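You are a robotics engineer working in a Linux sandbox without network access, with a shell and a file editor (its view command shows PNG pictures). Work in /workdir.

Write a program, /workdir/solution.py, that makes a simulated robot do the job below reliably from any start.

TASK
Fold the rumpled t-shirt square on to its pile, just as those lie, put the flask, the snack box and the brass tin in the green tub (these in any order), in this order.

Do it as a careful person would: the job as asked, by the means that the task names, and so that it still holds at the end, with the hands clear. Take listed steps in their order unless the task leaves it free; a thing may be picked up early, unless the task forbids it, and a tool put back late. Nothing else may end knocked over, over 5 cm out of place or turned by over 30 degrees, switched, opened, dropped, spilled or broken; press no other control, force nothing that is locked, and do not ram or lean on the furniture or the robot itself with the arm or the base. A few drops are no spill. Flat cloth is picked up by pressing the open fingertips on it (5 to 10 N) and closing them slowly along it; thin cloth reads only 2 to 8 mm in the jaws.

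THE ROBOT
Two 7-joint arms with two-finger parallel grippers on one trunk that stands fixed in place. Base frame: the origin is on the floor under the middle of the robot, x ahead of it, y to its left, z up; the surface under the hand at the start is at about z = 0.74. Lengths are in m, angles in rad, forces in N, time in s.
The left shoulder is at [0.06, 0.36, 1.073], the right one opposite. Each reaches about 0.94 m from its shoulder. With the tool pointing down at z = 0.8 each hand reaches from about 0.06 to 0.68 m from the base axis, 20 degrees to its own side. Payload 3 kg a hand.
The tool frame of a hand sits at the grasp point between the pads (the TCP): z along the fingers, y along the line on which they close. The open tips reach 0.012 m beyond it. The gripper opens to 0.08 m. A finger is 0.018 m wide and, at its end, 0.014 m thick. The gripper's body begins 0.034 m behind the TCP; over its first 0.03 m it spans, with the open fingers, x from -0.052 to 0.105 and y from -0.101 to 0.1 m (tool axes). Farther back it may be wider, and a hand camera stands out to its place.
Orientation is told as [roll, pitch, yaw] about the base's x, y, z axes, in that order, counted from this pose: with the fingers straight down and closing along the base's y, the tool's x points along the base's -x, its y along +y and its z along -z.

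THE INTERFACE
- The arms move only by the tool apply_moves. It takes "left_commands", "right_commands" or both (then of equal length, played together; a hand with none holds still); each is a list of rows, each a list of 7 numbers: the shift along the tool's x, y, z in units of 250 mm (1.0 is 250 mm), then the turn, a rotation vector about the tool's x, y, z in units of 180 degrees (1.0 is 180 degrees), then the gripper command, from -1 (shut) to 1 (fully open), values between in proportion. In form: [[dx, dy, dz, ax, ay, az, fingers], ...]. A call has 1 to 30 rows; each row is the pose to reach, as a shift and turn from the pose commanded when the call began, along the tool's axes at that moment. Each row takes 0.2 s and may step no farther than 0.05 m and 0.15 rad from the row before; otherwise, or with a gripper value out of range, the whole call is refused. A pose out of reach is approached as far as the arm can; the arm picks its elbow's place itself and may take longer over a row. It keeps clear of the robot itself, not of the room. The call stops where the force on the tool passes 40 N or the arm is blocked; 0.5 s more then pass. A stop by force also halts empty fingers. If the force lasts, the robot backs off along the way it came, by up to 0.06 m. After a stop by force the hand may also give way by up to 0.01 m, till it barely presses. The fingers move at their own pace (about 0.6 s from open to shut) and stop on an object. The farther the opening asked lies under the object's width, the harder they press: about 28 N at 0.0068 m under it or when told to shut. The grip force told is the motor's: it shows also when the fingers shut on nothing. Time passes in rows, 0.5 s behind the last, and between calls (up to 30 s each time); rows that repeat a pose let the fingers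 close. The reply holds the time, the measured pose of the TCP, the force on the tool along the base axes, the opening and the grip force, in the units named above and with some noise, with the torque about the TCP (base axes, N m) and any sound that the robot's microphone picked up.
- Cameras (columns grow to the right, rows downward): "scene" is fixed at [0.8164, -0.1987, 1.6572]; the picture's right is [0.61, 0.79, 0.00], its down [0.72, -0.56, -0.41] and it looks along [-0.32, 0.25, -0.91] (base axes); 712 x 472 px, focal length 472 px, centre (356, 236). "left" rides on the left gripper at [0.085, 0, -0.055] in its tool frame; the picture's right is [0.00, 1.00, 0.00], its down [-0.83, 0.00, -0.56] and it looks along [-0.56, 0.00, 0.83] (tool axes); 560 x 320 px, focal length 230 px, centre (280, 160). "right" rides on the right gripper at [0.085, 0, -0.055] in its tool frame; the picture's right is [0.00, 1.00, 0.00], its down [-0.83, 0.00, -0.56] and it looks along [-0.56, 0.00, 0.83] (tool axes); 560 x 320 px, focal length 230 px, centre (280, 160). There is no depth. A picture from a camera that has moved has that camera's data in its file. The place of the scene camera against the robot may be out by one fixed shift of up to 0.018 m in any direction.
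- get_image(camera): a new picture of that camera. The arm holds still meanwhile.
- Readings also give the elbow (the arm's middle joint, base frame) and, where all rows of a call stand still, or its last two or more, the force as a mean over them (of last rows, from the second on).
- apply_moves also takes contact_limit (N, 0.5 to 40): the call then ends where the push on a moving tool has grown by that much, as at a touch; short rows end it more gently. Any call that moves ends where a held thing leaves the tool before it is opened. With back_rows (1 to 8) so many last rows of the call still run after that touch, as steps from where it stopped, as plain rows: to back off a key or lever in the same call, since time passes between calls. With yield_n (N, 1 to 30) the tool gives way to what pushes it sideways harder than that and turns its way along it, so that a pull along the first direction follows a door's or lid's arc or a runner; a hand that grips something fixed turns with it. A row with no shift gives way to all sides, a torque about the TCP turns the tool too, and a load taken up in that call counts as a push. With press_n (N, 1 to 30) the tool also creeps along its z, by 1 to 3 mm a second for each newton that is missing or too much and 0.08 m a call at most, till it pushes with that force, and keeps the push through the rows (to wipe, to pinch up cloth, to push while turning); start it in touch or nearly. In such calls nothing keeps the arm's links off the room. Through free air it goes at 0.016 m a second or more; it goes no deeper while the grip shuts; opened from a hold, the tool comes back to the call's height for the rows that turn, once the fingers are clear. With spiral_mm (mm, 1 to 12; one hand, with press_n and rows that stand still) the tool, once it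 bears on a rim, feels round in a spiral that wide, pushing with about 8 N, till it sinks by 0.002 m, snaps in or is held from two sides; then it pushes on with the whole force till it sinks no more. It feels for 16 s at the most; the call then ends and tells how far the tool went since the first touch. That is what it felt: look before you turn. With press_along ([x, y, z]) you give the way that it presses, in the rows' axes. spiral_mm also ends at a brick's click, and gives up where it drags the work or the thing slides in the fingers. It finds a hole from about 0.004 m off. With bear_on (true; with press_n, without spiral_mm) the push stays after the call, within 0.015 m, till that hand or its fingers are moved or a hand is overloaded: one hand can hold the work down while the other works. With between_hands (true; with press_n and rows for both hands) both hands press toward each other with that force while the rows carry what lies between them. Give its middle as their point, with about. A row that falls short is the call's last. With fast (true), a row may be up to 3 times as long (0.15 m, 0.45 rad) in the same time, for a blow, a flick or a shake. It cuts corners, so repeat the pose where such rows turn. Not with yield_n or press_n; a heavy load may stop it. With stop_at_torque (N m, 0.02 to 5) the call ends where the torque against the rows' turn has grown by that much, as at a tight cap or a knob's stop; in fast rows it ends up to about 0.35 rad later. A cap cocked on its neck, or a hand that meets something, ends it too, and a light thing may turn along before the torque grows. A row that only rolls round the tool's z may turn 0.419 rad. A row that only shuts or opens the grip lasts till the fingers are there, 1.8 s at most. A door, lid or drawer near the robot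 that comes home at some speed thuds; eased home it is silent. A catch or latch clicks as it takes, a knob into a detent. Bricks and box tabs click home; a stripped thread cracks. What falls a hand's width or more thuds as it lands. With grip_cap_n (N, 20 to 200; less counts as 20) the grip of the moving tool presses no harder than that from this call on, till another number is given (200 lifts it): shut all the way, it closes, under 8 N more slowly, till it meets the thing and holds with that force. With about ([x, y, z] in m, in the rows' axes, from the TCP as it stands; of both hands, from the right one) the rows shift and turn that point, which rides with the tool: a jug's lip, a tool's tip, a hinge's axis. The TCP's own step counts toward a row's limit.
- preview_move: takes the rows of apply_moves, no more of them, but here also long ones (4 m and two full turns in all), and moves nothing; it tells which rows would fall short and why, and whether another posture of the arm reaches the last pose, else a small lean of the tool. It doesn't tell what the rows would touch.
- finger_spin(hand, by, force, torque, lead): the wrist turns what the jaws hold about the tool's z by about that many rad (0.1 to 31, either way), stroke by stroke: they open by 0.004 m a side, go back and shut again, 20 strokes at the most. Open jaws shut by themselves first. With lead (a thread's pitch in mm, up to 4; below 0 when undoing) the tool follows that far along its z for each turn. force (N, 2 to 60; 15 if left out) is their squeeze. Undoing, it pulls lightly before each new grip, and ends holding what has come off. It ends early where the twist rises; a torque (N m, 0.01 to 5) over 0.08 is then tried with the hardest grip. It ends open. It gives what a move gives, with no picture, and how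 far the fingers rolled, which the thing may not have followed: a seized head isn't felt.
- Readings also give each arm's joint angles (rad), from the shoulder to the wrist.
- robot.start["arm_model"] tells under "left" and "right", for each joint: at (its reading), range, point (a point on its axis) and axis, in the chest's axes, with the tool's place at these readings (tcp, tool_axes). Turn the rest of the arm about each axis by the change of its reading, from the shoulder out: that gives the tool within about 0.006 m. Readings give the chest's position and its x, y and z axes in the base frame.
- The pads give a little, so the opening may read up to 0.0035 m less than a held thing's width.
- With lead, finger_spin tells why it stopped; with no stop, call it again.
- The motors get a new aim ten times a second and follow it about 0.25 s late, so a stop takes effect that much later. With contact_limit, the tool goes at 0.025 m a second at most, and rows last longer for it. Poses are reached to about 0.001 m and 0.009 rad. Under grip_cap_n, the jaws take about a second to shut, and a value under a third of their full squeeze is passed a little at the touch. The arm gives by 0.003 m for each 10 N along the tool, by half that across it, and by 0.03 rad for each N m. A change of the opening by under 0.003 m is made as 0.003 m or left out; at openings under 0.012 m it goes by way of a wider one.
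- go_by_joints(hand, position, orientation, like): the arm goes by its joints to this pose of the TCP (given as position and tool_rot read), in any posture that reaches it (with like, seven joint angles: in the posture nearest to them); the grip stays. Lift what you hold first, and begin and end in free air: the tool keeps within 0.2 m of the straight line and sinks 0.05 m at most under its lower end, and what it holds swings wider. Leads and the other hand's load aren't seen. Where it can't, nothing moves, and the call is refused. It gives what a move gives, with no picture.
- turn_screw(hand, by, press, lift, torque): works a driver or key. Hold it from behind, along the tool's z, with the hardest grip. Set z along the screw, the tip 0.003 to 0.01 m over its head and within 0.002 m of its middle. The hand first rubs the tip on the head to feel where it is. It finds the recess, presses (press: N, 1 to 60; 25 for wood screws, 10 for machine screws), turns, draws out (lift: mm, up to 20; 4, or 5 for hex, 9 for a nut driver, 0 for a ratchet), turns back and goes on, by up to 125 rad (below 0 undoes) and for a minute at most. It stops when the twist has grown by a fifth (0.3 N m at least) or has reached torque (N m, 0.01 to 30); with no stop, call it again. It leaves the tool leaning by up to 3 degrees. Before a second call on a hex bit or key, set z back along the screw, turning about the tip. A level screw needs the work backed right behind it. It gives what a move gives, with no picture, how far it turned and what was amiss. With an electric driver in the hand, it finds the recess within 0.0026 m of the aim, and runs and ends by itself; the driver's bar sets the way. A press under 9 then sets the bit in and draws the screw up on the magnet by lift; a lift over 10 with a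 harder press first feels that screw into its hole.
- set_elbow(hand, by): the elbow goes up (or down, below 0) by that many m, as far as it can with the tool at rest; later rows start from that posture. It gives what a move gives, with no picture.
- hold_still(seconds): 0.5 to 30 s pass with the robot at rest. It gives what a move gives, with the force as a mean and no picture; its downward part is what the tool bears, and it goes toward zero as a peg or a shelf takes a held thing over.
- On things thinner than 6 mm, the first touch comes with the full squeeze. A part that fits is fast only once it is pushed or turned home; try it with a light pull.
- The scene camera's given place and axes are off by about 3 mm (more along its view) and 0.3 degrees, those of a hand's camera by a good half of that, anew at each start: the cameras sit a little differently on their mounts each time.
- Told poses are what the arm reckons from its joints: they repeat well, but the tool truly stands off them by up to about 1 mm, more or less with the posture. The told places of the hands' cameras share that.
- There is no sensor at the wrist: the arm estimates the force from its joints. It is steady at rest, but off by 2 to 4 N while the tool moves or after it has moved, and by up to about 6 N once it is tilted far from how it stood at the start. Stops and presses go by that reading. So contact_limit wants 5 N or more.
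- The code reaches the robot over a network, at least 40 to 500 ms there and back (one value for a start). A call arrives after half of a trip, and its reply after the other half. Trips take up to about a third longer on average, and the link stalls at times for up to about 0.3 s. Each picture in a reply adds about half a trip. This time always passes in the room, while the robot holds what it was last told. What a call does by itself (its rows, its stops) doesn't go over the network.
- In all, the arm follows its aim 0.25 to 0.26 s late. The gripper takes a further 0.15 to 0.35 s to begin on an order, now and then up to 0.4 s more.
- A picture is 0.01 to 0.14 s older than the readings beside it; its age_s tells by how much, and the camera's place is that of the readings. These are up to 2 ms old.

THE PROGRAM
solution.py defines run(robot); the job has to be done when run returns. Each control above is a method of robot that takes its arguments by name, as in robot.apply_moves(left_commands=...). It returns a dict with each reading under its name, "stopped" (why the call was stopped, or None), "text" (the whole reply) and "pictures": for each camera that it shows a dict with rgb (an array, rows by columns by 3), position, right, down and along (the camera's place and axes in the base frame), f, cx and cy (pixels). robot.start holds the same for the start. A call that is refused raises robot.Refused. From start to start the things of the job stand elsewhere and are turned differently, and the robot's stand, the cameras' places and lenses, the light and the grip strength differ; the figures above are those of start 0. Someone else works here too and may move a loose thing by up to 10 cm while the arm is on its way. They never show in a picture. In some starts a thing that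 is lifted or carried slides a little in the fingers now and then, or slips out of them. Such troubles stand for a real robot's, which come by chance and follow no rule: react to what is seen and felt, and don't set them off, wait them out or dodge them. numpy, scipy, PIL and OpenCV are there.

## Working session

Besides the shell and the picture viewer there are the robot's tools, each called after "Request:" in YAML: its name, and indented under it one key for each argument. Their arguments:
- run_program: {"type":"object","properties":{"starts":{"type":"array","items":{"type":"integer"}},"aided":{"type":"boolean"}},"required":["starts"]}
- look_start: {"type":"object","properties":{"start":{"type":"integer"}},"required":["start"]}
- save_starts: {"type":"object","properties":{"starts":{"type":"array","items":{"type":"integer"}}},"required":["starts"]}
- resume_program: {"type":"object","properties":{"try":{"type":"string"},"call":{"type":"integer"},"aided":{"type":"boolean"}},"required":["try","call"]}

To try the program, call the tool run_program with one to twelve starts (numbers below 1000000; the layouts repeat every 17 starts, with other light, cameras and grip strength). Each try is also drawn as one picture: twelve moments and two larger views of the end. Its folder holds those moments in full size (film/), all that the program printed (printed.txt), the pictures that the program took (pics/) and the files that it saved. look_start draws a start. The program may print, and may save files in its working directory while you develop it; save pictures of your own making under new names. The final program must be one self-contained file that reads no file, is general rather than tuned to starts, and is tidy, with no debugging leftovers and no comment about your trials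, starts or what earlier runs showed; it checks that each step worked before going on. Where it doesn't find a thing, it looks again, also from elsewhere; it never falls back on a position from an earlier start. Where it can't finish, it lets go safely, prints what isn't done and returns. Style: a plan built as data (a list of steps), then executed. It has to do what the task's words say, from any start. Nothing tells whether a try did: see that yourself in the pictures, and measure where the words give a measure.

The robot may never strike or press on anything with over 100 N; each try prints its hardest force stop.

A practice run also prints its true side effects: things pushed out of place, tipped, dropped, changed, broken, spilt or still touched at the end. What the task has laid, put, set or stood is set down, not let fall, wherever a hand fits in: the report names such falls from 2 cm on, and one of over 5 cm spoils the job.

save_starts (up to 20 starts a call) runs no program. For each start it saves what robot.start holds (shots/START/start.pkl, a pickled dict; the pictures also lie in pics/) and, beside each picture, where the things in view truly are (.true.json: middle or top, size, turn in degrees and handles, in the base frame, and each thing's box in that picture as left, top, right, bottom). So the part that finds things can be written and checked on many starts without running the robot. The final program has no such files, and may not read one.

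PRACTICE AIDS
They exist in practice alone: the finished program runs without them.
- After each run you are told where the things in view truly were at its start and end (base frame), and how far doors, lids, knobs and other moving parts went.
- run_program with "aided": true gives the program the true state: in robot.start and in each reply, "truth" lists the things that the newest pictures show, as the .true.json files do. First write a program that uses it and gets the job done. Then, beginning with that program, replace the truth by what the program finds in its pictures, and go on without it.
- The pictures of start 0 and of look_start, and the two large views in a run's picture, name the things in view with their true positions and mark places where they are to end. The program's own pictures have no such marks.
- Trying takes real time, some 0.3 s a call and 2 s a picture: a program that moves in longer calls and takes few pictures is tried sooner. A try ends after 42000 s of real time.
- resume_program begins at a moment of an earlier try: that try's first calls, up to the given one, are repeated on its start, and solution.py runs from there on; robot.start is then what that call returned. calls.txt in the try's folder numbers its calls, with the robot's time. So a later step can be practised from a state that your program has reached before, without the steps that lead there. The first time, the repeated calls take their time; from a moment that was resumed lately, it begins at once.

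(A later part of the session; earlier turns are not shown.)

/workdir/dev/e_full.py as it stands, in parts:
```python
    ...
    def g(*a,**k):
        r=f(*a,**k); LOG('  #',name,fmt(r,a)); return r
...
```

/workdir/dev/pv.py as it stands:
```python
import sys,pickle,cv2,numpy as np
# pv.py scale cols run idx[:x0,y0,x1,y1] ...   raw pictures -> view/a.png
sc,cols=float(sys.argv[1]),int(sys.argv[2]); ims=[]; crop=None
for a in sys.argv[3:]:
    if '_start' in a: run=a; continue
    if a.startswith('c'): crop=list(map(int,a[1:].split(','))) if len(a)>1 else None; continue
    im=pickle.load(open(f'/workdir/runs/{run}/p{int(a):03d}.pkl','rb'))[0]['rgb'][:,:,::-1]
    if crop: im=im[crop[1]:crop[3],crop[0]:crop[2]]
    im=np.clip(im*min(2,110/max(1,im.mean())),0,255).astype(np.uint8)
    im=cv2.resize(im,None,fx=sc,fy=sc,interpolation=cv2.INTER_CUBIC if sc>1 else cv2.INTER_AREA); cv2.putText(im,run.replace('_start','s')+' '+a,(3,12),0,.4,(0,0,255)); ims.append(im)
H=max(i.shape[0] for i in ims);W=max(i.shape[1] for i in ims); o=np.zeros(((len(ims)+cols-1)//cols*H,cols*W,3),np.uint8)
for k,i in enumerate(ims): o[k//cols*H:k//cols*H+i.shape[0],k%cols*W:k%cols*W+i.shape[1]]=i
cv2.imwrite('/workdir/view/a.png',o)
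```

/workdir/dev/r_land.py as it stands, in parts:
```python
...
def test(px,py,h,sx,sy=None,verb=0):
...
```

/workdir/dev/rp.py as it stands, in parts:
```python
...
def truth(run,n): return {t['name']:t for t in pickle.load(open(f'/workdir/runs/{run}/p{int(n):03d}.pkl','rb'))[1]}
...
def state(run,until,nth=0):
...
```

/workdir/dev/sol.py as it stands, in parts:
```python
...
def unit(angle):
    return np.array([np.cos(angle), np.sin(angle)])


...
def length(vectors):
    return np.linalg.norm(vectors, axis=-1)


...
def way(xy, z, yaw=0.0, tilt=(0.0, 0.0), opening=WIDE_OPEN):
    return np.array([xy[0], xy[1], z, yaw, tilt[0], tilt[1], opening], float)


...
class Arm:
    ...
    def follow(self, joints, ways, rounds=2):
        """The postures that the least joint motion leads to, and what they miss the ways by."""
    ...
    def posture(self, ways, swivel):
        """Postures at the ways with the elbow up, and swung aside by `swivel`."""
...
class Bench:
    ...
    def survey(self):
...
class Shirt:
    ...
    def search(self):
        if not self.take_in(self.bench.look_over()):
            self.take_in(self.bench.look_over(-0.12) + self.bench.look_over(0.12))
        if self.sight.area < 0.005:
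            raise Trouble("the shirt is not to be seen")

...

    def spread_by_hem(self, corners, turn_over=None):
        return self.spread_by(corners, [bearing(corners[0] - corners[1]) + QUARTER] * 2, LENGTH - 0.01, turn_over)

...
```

View /workdir/view/a.png

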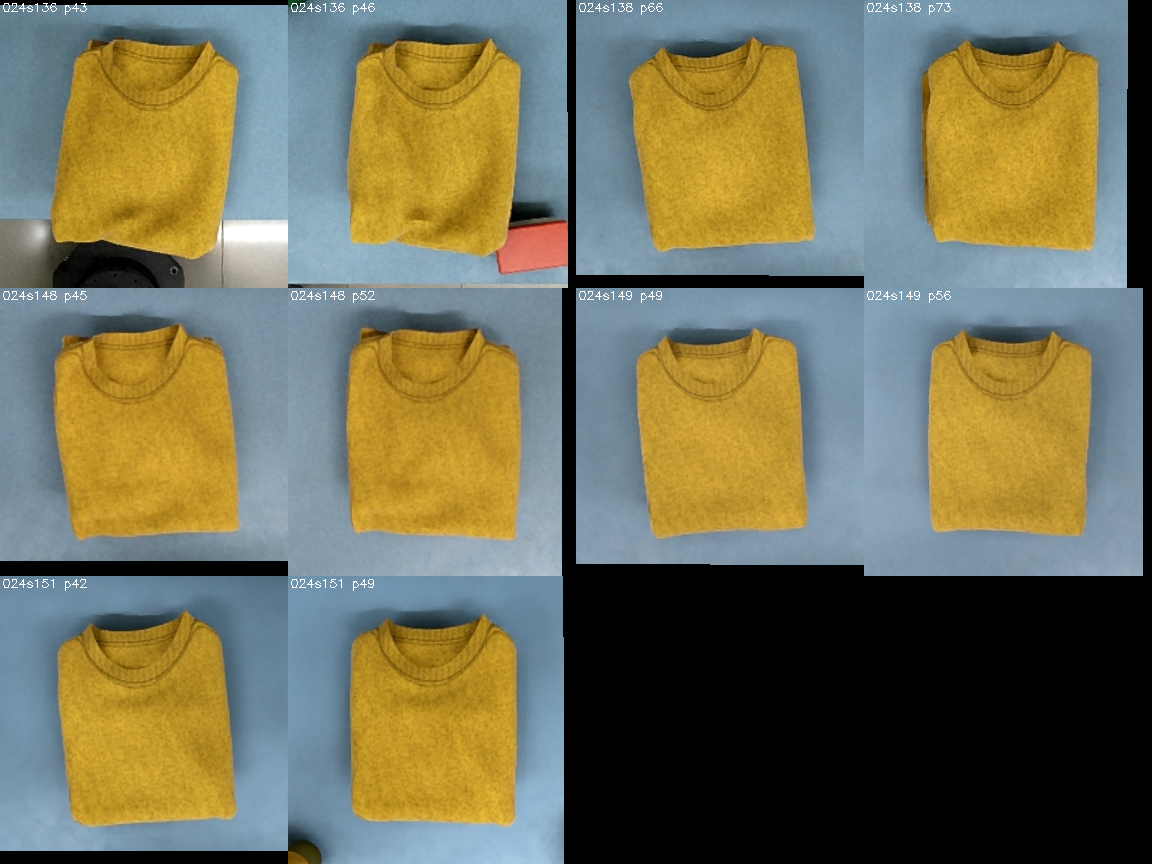

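```bash
cd /workdir/runs; grep -c "left the tool" 0*/log.txt | grep -v ":0"; grep -h "left the tool" 0*/log.txt | cut -c1-110; echo; sed -n '/STEP clear_room/,$p' 024_start138/log.txt | grep -E "carry<|# see|PIC.*aim|TROUBLE" | sed -n 12,34p | cut -c1-130; cat 024_start138/printed.txt; echo; sed -n '/STEP clear_room/,$p' 024_start146/log.txt | grep -E "carry<|# see|PIC.*aim|TROUBLE|STEP" | sed -n 9,30p | cut -c1-130;  cat 024_start146/printed.txt
```

```text
013_start12/log.txt:1
013_start3/log.txt:1
013_start5/log.txt:2
015_start56/log.txt:2
017_start0/log.txt:1
017_start3/log.txt:2
017_start5/log.txt:2
017_start7/log.txt:1
017_start9/log.txt:1
020_start122/log.txt:1
020_start128/log.txt:1
024_start142/log.txt:2
024_start152/log.txt:1
155 t=394.5/2202 _shot_play<handle 18 |l 0.642 0.042 1.209 F-0 0 -4.0 w0.0 |r 0.564 -0.194 1.195 F1 1 -0.4 w3.
36 t=68.0/146 _shot_play<carry 8 |l 0.410 0.381 0.873 F-2 -1 -0.1 w39.2 !! ['stopped in row 8 (left hand): the
264 t=628.2/3388 _shot_play<carry 8 |l 0.315 -0.005 0.847 F2 -1 1.3 w0.0 !! ['heard: thud', 'stopped in row 6 
326 t=780.2/3741 _shot_play<carry 8 |l 0.315 -0.007 0.867 F2 0 0.0 w0.0 !! ['stopped in row 5 (left hand): the
52 t=177.7/201 carry<bring 30 |r 0.305 0.227 0.933 F-0 -0 0.2 w38.8 g0 !! ['stopped in row 4 (right hand): the
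88 t=270.1/447 carry<bring 13 |l 0.678 0.311 0.834 F-1 0 -0.6 w38.1 g0 !! ['stopped in row 4 (left hand): the 
62 t=130.8/239 carry<bring 18 |r 0.511 -0.717 0.833 F0 -1 -0.1 w33.0 g0 !! ['stopped in row 11 (right hand): t
42 t=78.5/138 carry<bring 30 |r 0.381 -0.448 0.907 F0 1 -1.2 w30.7 g0 !! ['stopped in row 7 (right hand): the 
403 t=963.0/6867 carry<bring 30 |r 0.434 -0.842 0.877 F-2 1 2.8 w37.0 g37 !! ['stopped in row 6 (right hand): 
62 t=123.9/227 carry<bring 30 |l 0.429 0.036 0.841 F1 -1 -0.7 w49.1 g0 !! ['stopped in row 7 (left hand): the 
366 t=849.7/6352 carry<bring 20 |r 0.762 -0.638 0.884 F1 -1 0.4 w36.3 g44 !! ['stopped in row 4 (right hand): 
122 t=258.6/511 carry<bring 30 |r 0.468 -0.092 0.868 F1 0 0.6 w0.0 g30 !! ['heard: thud', 'stopped in row 12 (
178 t=369.8/3174 lay<g 30 |l 0.570 0.217 0.892 F-1 -1 -1.7 w1.8 g45 |r 0.570 -0.257 0.892 F2 0 0.6 w0.0 g35 !!
383 t=987.0/5377 carry<bring 30 |r 0.372 -0.843 0.873 F1 1 -0.4 w39.6 g25 !! ['stopped in row 4 (right hand): 
60 t=116.9/279 carry<bring 30 |r 0.328 -0.652 0.834 F-1 -0 -0.1 w0.0 g16 !! ['stopped in row 22 (right hand): 
490 t=1216.8/9802 carry<bring 3 |r 0.365 0.251 0.796 F0 0 3.7 w0.0 g4 !! ['stopped in row 3 (right hand): the 
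534 t=1321.1/10026 carry<bring 20 |r 0.792 -0.597 0.911 F2 0 0.8 w0.0 g18 !! ['stopped in row 6 (right hand): 
648 t=1408.2/11737 carry<bring 30 |r 0.667 -0.027 0.949 F1 1 0.6 w0.0 g10 !! ['heard: thud', 'stopped in row 1

65 t=139.1/327 carry<bring 18 |r 0.760 -0.695 0.873 F0 0 -2.4 w48.4 g43
66 t=140.9/332 carry<bring 1 |r 0.760 -0.696 0.848 F1 -1 1.4 w48.4 g43
67 t=142.2/336 carry<bring 1 |r 0.760 -0.695 0.845 F1 -1 0.2 w63.5 g0
68 t=143.6/340 carry<bring 3 |r 0.760 -0.695 0.967 F1 -2 0.2 w63.5 g0
  # see ('flask', [0.761, -0.697], np.float64(0.0))
  # see ('snack box', [0.309, -0.109], np.float64(-0.27))
80 PIC p021 right aim_again<carry<bring
82 t=176.0/415 carry<bring 3 |r 0.322 -0.109 0.791 F2 0 -0.2 w79.5 g0 !! ['stopped in row 3 (right hand): the force on the tool pa
83 t=177.3/419 carry<bring 3 |r 0.357 -0.120 0.858 F1 -0 0.5 w79.5 g0
  # see ('snack box', [0.32, -0.054], np.float64(-0.38))
95 PIC p024 right aim_again<carry<bring
97 t=204.1/481 carry<bring 3 |r 0.324 -0.055 0.775 F1 0 0.5 w79.5 g0 !! ['stopped in row 3 (right hand): the force on the tool cha
98 t=205.6/485 carry<bring 4 |r 0.369 -0.073 0.858 F2 0 -1.8 w79.5 g0
  # see ('snack box', [0.32, -0.054], np.float64(-0.38))
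106 PIC p026 right aim_again<carry<bring
108 t=227.5/535 carry<bring 3 |r 0.327 -0.056 0.776 F-0 1 2.5 w79.5 g0 !! ['stopped in row 3 (right hand): the force on the tool c
109 t=229.1/539 carry<bring 4 |r 0.368 -0.073 0.858 F2 1 -1.2 w79.5 g0
  # see ('snack box', [0.32, -0.054], np.float64(-0.38))
117 PIC p028 right aim_again<carry<bring
119 t=251.2/596 carry<bring 3 |r 0.325 -0.056 0.775 F1 0 -0.2 w79.5 g0 !! ['stopped in row 3 (right hand): the force on the tool c
120 t=252.7/600 carry<bring 4 |r 0.368 -0.073 0.859 F2 0 -0.7 w79.5 g0
  # see ('snack box', [0.32, -0.054], np.float64(-0.38))
128 PIC p030 right aim_again<carry<bring
the snack box did not get to its place

44 t=90.7/218 carry<bring 1 |r 0.766 -0.670 0.849 F1 -1 1.7 w64.2 g0
45 t=92.1/221 carry<bring 3 |r 0.765 -0.670 0.970 F1 -0 0.0 w64.2 g0
  # see ('flask', [0.764, -0.667], np.float64(0.0))
  # see ('snack box', [0.377, -0.063], np.float64(1.27))
57 PIC p015 right aim_again<carry<bring
59 t=123.3/295 carry<bring 3 |r 0.377 -0.064 0.766 F1 0 1.0 w80.0 g0
60 t=125.8/301 carry<bring 1 |r 0.377 -0.064 0.766 F1 0 1.1 w53.0 g21
61 t=132.6/325 carry<bring 30 |r 0.367 -0.601 0.833 F1 -1 -1.1 w53.0 g20
62 t=137.1/340 carry<bring 18 |r 0.360 -0.940 0.791 F-0 -0 0.2 w53.0 g20
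63 t=139.0/346 carry<bring 1 |r 0.360 -0.940 0.766 F1 -0 4.7 w53.0 g20
64 t=140.9/352 carry<bring 1 |r 0.360 -0.940 0.766 F0 -0 1.1 w67.0 g0
65 t=142.3/356 carry<bring 3 |r 0.408 -0.955 0.856 F0 -1 -1.8 w67.0 g0
  # see ('snack box', [0.361, -0.94], np.float64(-0.31))
  # see ('brass tin', [0.861, -0.047], np.float64(1.57))
78 PIC p018 right aim_again<carry<bring
80 t=191.9/470 carry<bring 3 |r 0.860 -0.048 0.768 F0 0 1.1 w80.0 g0
81 t=193.6/475 carry<bring 1 |r 0.860 -0.048 0.768 F-0 -1 -1.2 w0.0 g27
82 t=196.1/481 carry<bring 4 |r 0.808 -0.063 0.866 F1 0 1.1 w80.0 g0
  # see ('brass tin', [0.941, -0.089], np.float64(-0.42))
  # see ('tub', [0.583, -0.004], np.float64(-1.21))
98 t=252.2/626 carry<bring 3 |r 0.549 0.085 0.768 F1 -1 1.0 w40.0 g0
99 t=253.7/630 carry<bring 1 |r 0.549 0.086 0.768 F1 -0 0.9 w4.0 g34
no safe way to carry the brass tin
no safe way to carry the brass tin
Not done: make room (still in the way: brass tin)
Not done: fold the shirt on to the pile ('make room' has to come first)
Not done: put the brass tin in the tub (no safe way to carry the brass tin)
```

```bash
cd /workdir/dev; cat > /tmp/reach.py <<'EOF'
import sys; sys.path.insert(0,'/workdir/dev')
from rp import *
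rig,bench,sh=state('024_start146','## STEP put_pile_back')
arm=rig.arms['right']; print(arm.low.round(2),arm.high.round(2),arm.shoulder,bench.low,bench.high)
az=np.arctan2(.271,.881)
for lean in(.5,.75,.9,1.05,1.2):
    out=[]
    for r in np.arange(.84,.95,.01):
        w=way(arm.shoulder[:2]+r*unit(az),.772,az+np.pi,lean*unit(az))[None]; res=[]
        for yaw in(az+np.pi,az):
            w[0,3]=yaw; w0=w.copy(); w0[0,:2]-=.15*unit(az); w0[0,2]+=.1; q=arm.posture(w0,0)
            for s in np.linspace(0,1,12): q,m=arm.follow(q,w0+(w-w0)*s,4)
            res.append('%.2f'%q[0,3] if m[0]<.001 else ' -- ')
        out.append('/'.join(res))
    print(lean,*out)
for n in range(17):
    r,b,s=None,None,None
    from data import survey
    T=survey(n)[1]; print(n,{k[:6]:round(min(length(np.array(T[k]['centre'][:2])-[.06,y]) for y in(.36,-.36)),2) for k in('flask','snack box','brass tin','green tub')},np.round(T['folded yellow t-shirt']['centre'][:2],2))
EOF
python3 /tmp/reach.py; python3 pv.py 1 2 024_start138 21 26 024_start146 18 19
```

```text
[-2.86 -1.73 -2.86  0.1  -2.86 -0.58 -3.65] [2.86 1.73 2.86 3.04 2.86 3.12 2.08] [ 0.0603 -0.3602  1.073 ] [ 0.3 -1. ] [1.02  0.395]
0.5 1.11/1.11 1.02/1.02 0.90/0.90 0.75/0.75  -- / --   -- / --   -- / --   -- / --   -- / --   -- / --   -- / -- 
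0.75 1.23/1.23 1.15/1.15 1.07/1.07 0.97/0.97 0.85/0.85 0.66/0.66  -- / --   -- / --   -- / --   -- / --   -- / -- 
0.9 1.23/1.23 1.15/1.15 1.07/1.07 0.98/0.98 0.86/0.86 0.68/0.68  -- / --   -- / --   -- / --   -- / --   -- / -- 
1.05 1.18/1.18 1.10/1.10 1.01/1.01 0.90/0.90 0.76/0.76  -- / --   -- / --   -- / --   -- / --   -- / --   -- / -- 
1.2 1.06/1.06 0.97/0.97 0.85/0.85 0.69/0.69  -- / --   -- / --   -- / --   -- / --   -- / --   -- / --   -- / -- 
0 {'flask': np.float64(0.51), 'snack ': np.float64(0.56), 'brass ': np.float64(0.62), 'green ': np.float64(0.72)} [ 0.69 -0.66]
1 {'flask': np.float64(0.46), 'snack ': np.float64(0.61), 'brass ': np.float64(0.87), 'green ': np.float64(0.64)} [ 0.64 -0.61]
2 {'flask': np.float64(0.41), 'snack ': np.float64(0.35), 'brass ': np.float64(0.83), 'green ': np.float64(0.55)} [ 0.49 -0.66]
3 {'flask': np.float64(0.36), 'snack ': np.float64(0.42), 'brass ': np.float64(0.76), 'green ': np.float64(0.59)} [ 0.54 -0.61]
4 {'flask': np.float64(0.46), 'snack ': np.float64(0.59), 'brass ': np.float64(0.88), 'green ': np.float64(0.7)} [ 0.69 -0.56]
5 {'flask': np.float64(0.35), 'snack ': np.float64(0.46), 'brass ': np.float64(0.74), 'green ': np.float64(0.45)} [ 0.49 -0.56]
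6 {'flask': np.float64(0.44), 'snack ': np.float64(0.54), 'brass ': np.float64(0.85), 'green ': np.float64(0.55)} [ 0.49 -0.7 ]
7 {'flask': np.float64(0.38), 'snack ': np.float64(0.29), 'brass ': np.float64(0.69), 'green ': np.float64(0.52)} [ 0.44 -0.71]
8 {'flask': np.float64(0.6), 'snack ': np.float64(0.42), 'brass ': np.float64(0.66), 'green ': np.float64(0.48)} [ 0.44 -0.61]
9 {'flask': np.float64(0.52), 'snack ': np.float64(0.31), 'brass ': np.float64(0.64), 'green ': np.float64(0.46)} [ 0.49 -0.76]
10 {'flask': np.float64(0.38), 'snack ': np.float64(0.43), 'brass ': np.float64(0.86), 'green ': np.float64(0.63)} [ 0.54 -0.66]
11 {'flask': np.float64(0.42), 'snack ': np.float64(0.5), 'brass ': np.float64(0.8), 'green ': np.float64(0.63)} [ 0.59 -0.7 ]
12 {'flask': np.float64(0.29), 'snack ': np.float64(0.57), 'brass ': np.float64(0.37), 'green ': np.float64(0.42)} [ 0.49 -0.7 ]
13 {'flask': np.float64(0.53), 'snack ': np.float64(0.42), 'brass ': np.float64(0.7), 'green ': np.float64(0.47)} [ 0.49 -0.61]
14 {'flask': np.float64(0.41), 'snack ': np.float64(0.4), 'brass ': np.float64(0.7), 'green ': np.float64(0.58)} [ 0.54 -0.61]
15 {'flask': np.float64(0.47), 'snack ': np.float64(0.29), 'brass ': np.float64(0.78), 'green ': np.float64(0.62)} [ 0.49 -0.76]
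16 {'flask': np.float64(0.41), 'snack ': np.float64(0.42), 'brass ': np.float64(0.79), 'green ': np.float64(0.6)} [ 0.59 -0.56]
```

View /workdir/view/a.png

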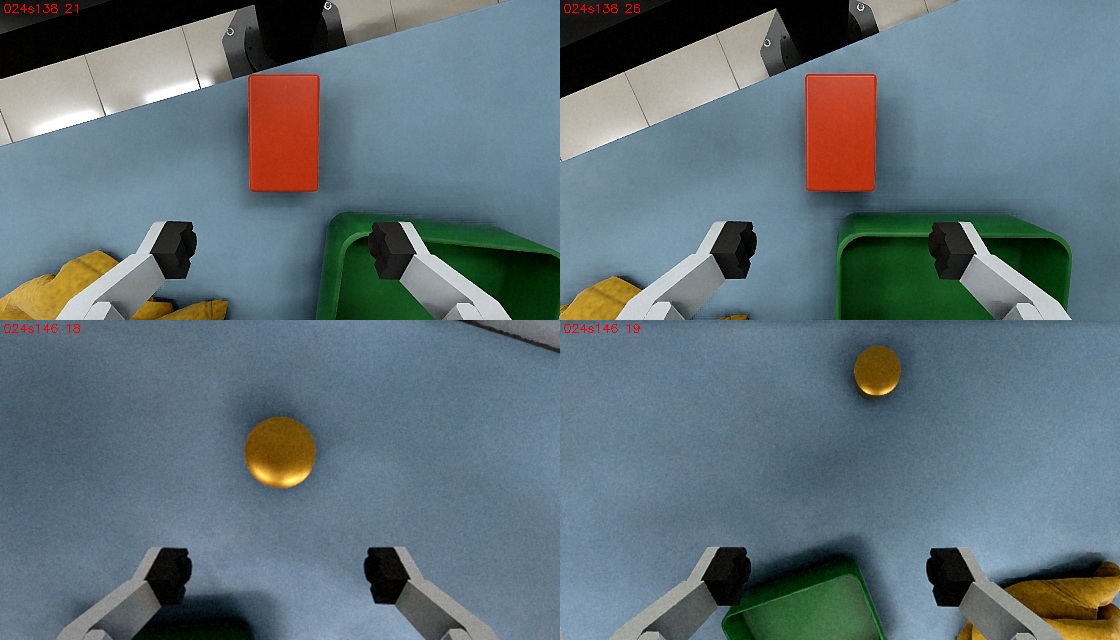

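```bash
cd /workdir/dev; cat > /tmp/dist.py <<'EOF'
import sys,glob,os; sys.path.insert(0,'/workdir/dev')
from rp import *
for d in sorted(glob.glob('/workdir/runs/02[04]_*')+glob.glob('/workdir/runs/017_*')):
    run=os.path.basename(d); L=open(d+'/log.txt').read().split('\n'); last={}; moved=False; out=[]; ncar=0; lastpic={}
    for l in L:
        m=re.search(r'PIC p(\d+) \w+ (\S+)',l)
        if 'carry<bring' in l and re.search(r' g([1-9]\d)',l) and not re.search(r' w0\.0',l): moved=True
        if 'slide_pile' in l and 'see<' not in l: moved=True
        if m:
            try: T=truth(run,m[1])
            except Exception: continue
            for k in('flask','snack box','brass tin','green tub'):
                if k in T:
                    c=np.array(T[k]['centre'][:2])
                    if k in last and .015<length(c-last[k])<.11 : out.append(f"{k}@p{m[1]}({m[2][:9]}) {last[k].round(2)}->{c.round(2)}")
                    last[k]=c
    print(run,out)
EOF
python3 /tmp/dist.py | cut -c1-330
```

```text
017_start0 []
017_start11 []
017_start3 ['snack box@p054(look_down) [0.41 0.38]->[0.36 0.29]', 'flask@p077(look_down) [ 0.36 -0.89]->[ 0.42 -0.86]']
017_start5 ['snack box@p016(look_down) [ 0.39 -0.04]->[0.42 0.01]']
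017_start7 ['snack box@p016(look_down) [ 0.31 -0.23]->[ 0.39 -0.2 ]']
017_start9 []
020_start119 ['brass tin@p040(look_down) [ 0.77 -0.3 ]->[ 0.79 -0.28]']
020_start122 ['snack box@p058(look_down) [0.4  0.38]->[0.39 0.31]']
020_start124 []
020_start126 []
020_start128 []
020_start130 []
024_start136 []
024_start137 []
024_start138 ['snack box@p022(look_down) [ 0.31 -0.11]->[ 0.32 -0.06]']
024_start140 []
024_start142 ['brass tin@p058(look_down) [ 0.5  -0.98]->[ 0.43 -0.96]', 'brass tin@p077(look_down) [0.36 0.25]->[0.39 0.26]', 'brass tin@p080(look_down) [0.39 0.26]->[0.37 0.25]', 'flask@p084(look_down) [ 0.77 -0.65]->[ 0.78 -0.63]']
024_start144 []
024_start145 []
024_start146 ['brass tin@p019(look_down) [ 0.86 -0.05]->[ 0.94 -0.09]']
024_start148 ['brass tin@p019(look_down) [ 0.36 -0.15]->[ 0.36 -0.1 ]']
024_start149 []
024_start151 []
024_start152 ['flask@p013(look_down) [0.46 0.32]->[0.46 0.42]']
```

```bash
cd /workdir; tail -n 75 runs/024_start152/log.txt | grep -E "PIC|see|carry<|STEP|TROUBLE" | cut -c1-110 | head -24; python3 - <<'EOF'
import sys; sys.path.insert(0,'/workdir/dev')
from rp import *
import glob
fs=sorted(glob.glob('/workdir/runs/024_start152/p*.pkl')); n=len(fs); print(n, truth('024_start152',n).get('flask'), truth('024_start152',n).get('brass tin'))
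EOF
cat runs/024_start152/printed.txt; sed -n '/STEP brass tin/,/TROUBLE/p' runs/024_start152/log.txt | grep -E "PIC|see|carry<|STEP|TROUBLE" | cut -c1-110 | head -30
```

```text
624 PIC p113 left aim_again<carry<bring
626 t=1361.6/11650 carry<bring 3 |l 0.463 0.424 0.848 F0 0 1.7 w80.0 g0
627 t=1363.5/11654 carry<bring 1 |l 0.463 0.424 0.848 F0 1 1.5 w49.0 g35
628 t=1367.0/11661 carry<bring 14 |l 0.535 0.229 0.873 F0 -0 -1.1 w49.0 g34
629 t=1369.2/11665 carry<bring 1 |l 0.535 0.230 0.848 F-1 -1 -1.6 w49.0 g34 !! ['stopped in row 1 (left hand):
630 t=1370.5/11668 carry<bring 1 |l 0.535 0.230 0.848 F-1 -1 0.9 w64.0 g0
631 t=1371.9/11670 carry<bring 3 |l 0.535 0.230 0.970 F0 -1 0.7 w64.0 g0
635 PIC p114 left look_down<see<g
  # see ('flask', [0.535, 0.23], np.float64(0.0))
639 PIC p115 right look_down<see<g
  # see ('tub', [0.883, -0.462], np.float64(-1.57))
644 PIC p116 right aim_again<carry<bring
646 t=1402.0/11724 carry<bring 3 |r 0.535 0.227 0.849 F2 3 1.7 w80.0 g0
647 t=1404.1/11728 carry<bring 1 |r 0.535 0.227 0.848 F1 2 0.9 w49.3 g35
648 t=1408.2/11737 carry<bring 30 |r 0.667 -0.027 0.949 F1 1 0.6 w0.0 g10 !! ['heard: thud', 'stopped in row 1
649 t=1410.1/11740 carry<bring 1 |r 0.667 -0.027 0.949 F2 1 -0.3 w63.8 g0
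650 t=1411.6/11743 carry<bring 3 |r 0.584 -0.028 1.038 F1 0 0.7 w63.8 g0
654 PIC p117 right look_down<see<g
658 PIC p118 right look_down<see<g
659 t=1426.6/11770 look_down<see 4 |r 0.613 -0.027 1.155 F0 0 1.1 w79.8 g0
660 PIC p119 right look_down<see<g
661 t=1428.7/11774 look_down<see 4 |r 0.753 -0.027 1.155 F1 2 0.4 w79.8 g0
662 PIC p120 right look_down<see<g
666 PIC p121 right look_down<look_over<see
128 {'name': 'flask', 'centre': [0.738, 0.028, 0.765], 'size': [0.05, 0.05, 0.135], 'yaw': -74.0, 'tilt': 90, 'foot_top_z': [0.731, 0.799]} {'name': 'brass tin', 'centre': [0.415, 0.244, 0.762], 'size': [0.054, 0.054, 0.044], 'yaw': -52.0, 'tilt': 0, 'foot_top_z': [0.74, 0.784]}
Not done: fold the shirt on to the pile (time limit)
Not done: put the tub back (the shirt lies where the tub stood)
Not done: put the snack box in the tub (the snack box did not get to its place)
Not done: put the brass tin in the tub (the brass tin is not to be seen)
Not done: put the flask in the tub (the flask is not to be seen)
## STEP brass tin
565 PIC p096 left look_down<see<g
  # see ('brass tin', [0.826, 0.426], np.float64(3.15))
569 PIC p097 right look_down<see<g
  # see ('tub', [0.883, -0.462], np.float64(-1.57))
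573 PIC p098 left aim_again<carry<bring
575 t=1266.3/11456 carry<bring 3 |l 0.826 0.426 0.768 F1 -1 1.2 w80.0 g0
576 t=1268.2/11459 carry<bring 1 |l 0.826 0.426 0.768 F1 -1 1.1 w54.0 g35
577 t=1274.2/11475 carry<bring 26 |l 0.415 0.245 0.793 F1 -2 -0.8 w54.0 g35
578 t=1276.4/11493 carry<bring 1 |l 0.415 0.245 0.768 F0 -2 1.6 w54.0 g35 !! ['stopped in row 1 (left hand): t
579 t=1277.7/11497 carry<bring 1 |l 0.415 0.245 0.768 F0 -2 1.7 w68.0 g0
580 t=1279.8/11500 carry<bring 3 |l 0.412 0.218 0.875 F1 -0 1.4 w68.0 g0
584 PIC p099 left look_down<see<g
588 PIC p100 left look_down<see<g
589 t=1296.7/11529 look_down<see 4 |l 0.469 0.245 1.155 F0 -2 1.5 w80.0 g0
590 PIC p101 left look_down<see<g
591 t=1298.6/11533 look_down<see 4 |l 0.610 0.246 1.155 F-0 -2 1.4 w80.0 g0
592 PIC p102 left look_down<see<g
596 PIC p103 right look_down<look_over<see
598 PIC p104 right look_down<look_over<see
600 PIC p105 right look_down<look_over<see
602 PIC p106 right look_down<look_over<see
606 PIC p107 left look_down<look_over<see
608 PIC p108 left look_down<look_over<see
610 PIC p109 left look_down<look_over<see
612 PIC p110 left look_down<look_over<see
## TROUBLE the brass tin is not to be seen
```

```bash
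cd /workdir/dev; python3 pv.py 1 2 024_start152 99 114 117 120
```

```text
(no output)
```

View /workdir/view/a.png

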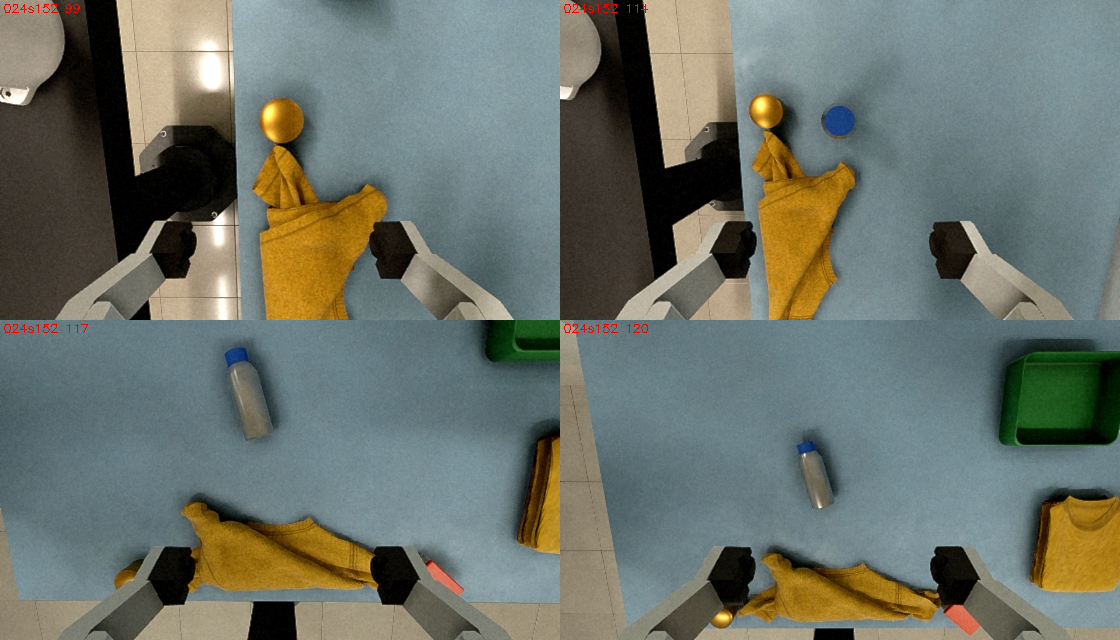

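```bash
cd /workdir/dev; cat > /tmp/l2.py <<'EOF'
import sys; sys.path.insert(0,'/workdir/dev')
from r_land import *
for py in map(float,sys.argv[1:]):
  for sx in(.54,.6):
    for h in(-.45,-.3,-.2,-.1,-.03):
        print('py',py,'sx',sx,'h %5.2f'%h,*[test(px,py,h,sx) for px in(.46,.5,.54,.57,.6,.63)],flush=True)
EOF
export OMP_NUM_THREADS=1 OPENBLAS_NUM_THREADS=1; time (python3 /tmp/l2.py -.15 > /tmp/a.txt & python3 /tmp/l2.py -.11 > /tmp/b.txt; wait); cat /tmp/a.txt /tmp/b.txt; sed -n '/^131 /,/^142 /p' ../runs/024_start136/log.txt | cut -c1-170; grep -h "# fit ('DBL'" ../runs/024_*/log.txt | cut -c1-80 | uniq | awk 'NR%2'
```

```text
py -0.15 sx 0.54 h -0.45  2.0/57  2.0/57  2.0/64  2.5/64  7.2/35  7.2/35
py -0.15 sx 0.54 h -0.30  2.0/64  1.9/64  1.9/61  2.7/57  5.7/39  7.7/45
py -0.15 sx 0.54 h -0.20  1.9/64  1.9/64  1.9/58  4.2/55  7.1/37 13.1/38
py -0.15 sx 0.54 h -0.10  1.9/57  2.9/61  5.1/64  6.7/62  7.6/35 20.6/31
py -0.15 sx 0.54 h -0.03  3.3/51  7.3/35  7.3/35  8.0/34  7.9/35 27.1/24
py -0.15 sx 0.6 h -0.45  2.0/58  2.0/55  2.1/55  2.7/51  2.2/73  1.9/73
py -0.15 sx 0.6 h -0.30  2.1/73  2.2/73  2.2/59  2.5/51  4.4/49  2.7/54
py -0.15 sx 0.6 h -0.20  1.9/71  2.1/71  2.1/71  3.2/48  4.0/42  4.8/42
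py -0.15 sx 0.6 h -0.10  1.9/57  1.9/62  2.5/55  3.5/51  8.9/35 21.0/26
py -0.15 sx 0.6 h -0.03  3.2/51  3.0/47  2.3/64  5.2/44 16.5/27 35.3/11
py -0.11 sx 0.54 h -0.45  2.0/62  1.9/60  2.4/60  2.3/60  7.8/34  7.8/34
py -0.11 sx 0.54 h -0.30  1.8/55  1.8/55  1.9/55  2.7/56  6.1/49  8.3/42
py -0.11 sx 0.54 h -0.20  1.9/60  1.9/60  1.9/59  5.0/50  8.2/34  7.7/40
py -0.11 sx 0.54 h -0.10  1.9/60  1.9/60  4.4/60  6.8/51 14.8/28 17.1/31
py -0.11 sx 0.54 h -0.03  1.9/57  7.3/49  7.7/60  7.6/56 15.7/28 33.8/14
py -0.11 sx 0.6 h -0.45  2.0/70  2.1/56  2.2/56  2.5/61  1.8/59  1.8/56
py -0.11 sx 0.6 h -0.30  1.8/55  1.9/68  2.1/68  2.6/50  3.7/42  5.2/37
py -0.11 sx 0.6 h -0.20  1.9/68  1.9/68  2.1/67  3.3/46  8.5/33  8.7/40
py -0.11 sx 0.6 h -0.10  1.9/68  1.9/60  1.9/59  4.0/45 11.2/33 14.8/31
py -0.11 sx 0.6 h -0.03  1.9/57  2.3/60  2.1/68  5.3/43 19.2/28 32.9/14
131 t=291.2/2478 lay<g 6 |l 0.451 0.191 0.828 F0 0 -1.0 w19.6 g0 |r 0.452 -0.231 0.827 F0 -0 0.2 w20.4 g0
132 t=293.0/2482 lay<g 6 |l 0.484 0.323 0.913 F-0 -1 -1.7 w19.6 g0 |r 0.478 -0.332 0.891 F-0 0 -1.1 w20.4 g0 !! ['right hand out of reach, approached as far as the arm ca
  # lay True
  choice 0.4 {'right': [0.0, -0.43, 0.0]}
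133 t=294.0/2484 go_home<begin 4 |l 0.485 0.323 0.942 F-0 0 -0.6 w19.6 g0 |r 0.477 -0.332 0.894 F0 0 -0.1 w20.4 g0 !! ['right hand out of reach, approached as far as the 
134 t=295.0/2486 go_home<begin 2 |l 0.485 0.384 0.946 F1 -1 -0.5 w19.6 g0
135 t=296.0/2488 go_home<begin 2 |r 0.476 -0.391 0.890 F0 1 0.2 w20.4 g0
136 t=297.2/2490 go_home<begin 3 |l 0.500 0.340 1.030 F-1 0 -0.6 w19.6 g0
137 t=298.7/2494 go_home<begin 4 |r 0.476 -0.391 0.895 F1 -1 -1.1 w20.4 g0 !! ['right hand out of reach, approached as far as the arm can: row 1 (row 1: joint 5, 6 at its
138 t=304.3/2508 take_posture<enter J |r 0.500 -0.340 1.031 F2 2 -0.4 w20.4 g0
139 t=307.5/2515 enter<begin 9 |r 0.632 -0.020 1.090 F1 -1 0.3 w79.6 g0
140 PIC p026 right look_down<look<_l
  choice 0.5 {'left': [-3.14, 0.43, 0.0]}
141 t=310.9/2523 go_home<begin 9 |r 0.500 -0.340 1.030 F1 0 0.2 w79.6 g0
142 t=313.8/2529 take_posture<enter J |l 0.500 0.340 1.030 F1 0 -0.8 w19.6 g0
  # fit ('DBL', [0.58, 0.007], np.float64(1.5), np.float64(0.909), 'area 0.064')
  # fit ('DBL', [0.542, 0.015], np.float64(1.56), np.float64(0.938), 'area 0.065
  # fit ('DBL', [0.533, 0.014], np.float64(1.61), np.float64(0.95), 'area 0.076'
  # fit ('DBL', [0.591, 0.023], np.float64(1.6), np.float64(0.948), 'area 0.064'
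  # fit ('DBL', [0.529, 0.018], np.float64(1.61), np.float64(0.951), 'area 0.074
  # fit ('DBL', [0.518, 0.018], np.float64(1.57), np.float64(0.92), 'area 0.077'
  # fit ('DBL', [0.523, 0.02], np.float64(1.54), np.float64(0.943), 'area 0.075'
  # fit ('DBL', [0.537, 0.014], np.float64(1.61), np.float64(0.959), 'area 0.073
  # fit ('DBL', [0.532, 0.021], np.float64(1.56), np.float64(0.941), 'area 0.077
  # fit ('DBL', [0.54, 0.016], np.float64(1.61), np.float64(0.93), 'area 0.076')
real	1m1.814s
user	1m58.941s
sys	0m0.569s
```

```bash
cd /workdir/runs; for s in 136 137 138 140 142 144 145 148 149 151 152; do echo -n "$s: "; awk '/## STEP spread_and_double/{f=1} /## STEP (fetch_pile|take_off)/{exit} f' 024_start$s/log.txt | grep -E "^  # (fit|lowest|catch|pinch False|lay False|spread_by|double)|!!" | sed -E "s/.*# fit \('(FLAT|DBL)'.*np.float64\(([0-9.]+)\), 'area.*/\1\2/; s/.*# lowest \[.*, ([0-9.]+)\] (.*)/z\1c\2/; s/.*# (catch|spread_by_hem|spread_by_sleeves|double) (True|False)/\1:\2/; s/.*!!.*/!!/; s/spread_by_//" | tr '\n' ' '; echo; done; cd ../dev; python3 st.py 5 .0026 024_start145 024_start149:123 024_start136:12
```

```text
136: FLAT0.304 z1.035c-1.0 catch:True !! !! !! FLAT0.787 hem:True FLAT0.962 double:True DBL0.909 
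137: FLAT0.306 z1.033c-0.0 catch:True FLAT0.757 hem:True FLAT0.971 double:True DBL0.938 
138: FLAT0.298 z1.03c-0.0 catch:True FLAT0.778 hem:True FLAT0.976 double:True DBL0.95 
140: FLAT0.303 z1.041c-0.0 catch:True !! !! !! FLAT0.791 hem:True FLAT0.975 double:True DBL0.948 
142: FLAT0.297 z1.026c-1.0 catch:True FLAT0.789 hem:True FLAT0.985 double:True DBL0.951 
144: FLAT0.301 z1.024c-0.0 catch:True FLAT0.748 hem:True FLAT0.978 double:True DBL0.92 
145: FLAT0.3 z1.022c-1.0 catch:True FLAT0.441 sleeves:False z1.02c0.0 catch:True FLAT0.718 sleeves:True FLAT0.803 hem:True FLAT0.969 hem:True 
148: FLAT0.306 z1.026c-1.0 catch:True FLAT0.78 hem:True FLAT0.972 double:True DBL0.943 
149: FLAT0.289 z1.028c1.0 catch:True FLAT0.449 sleeves:False z1.02c0.0 catch:True FLAT0.752 sleeves:True FLAT0.755 hem:True FLAT0.98 double:True DBL0.959 
151: FLAT0.301 z1.026c1.0 catch:True FLAT0.777 hem:True FLAT0.979 double:True DBL0.941 
152: FLAT0.309 z1.02c-0.0 catch:True FLAT0.764 hem:True FLAT0.97 double:True DBL0.93 
```

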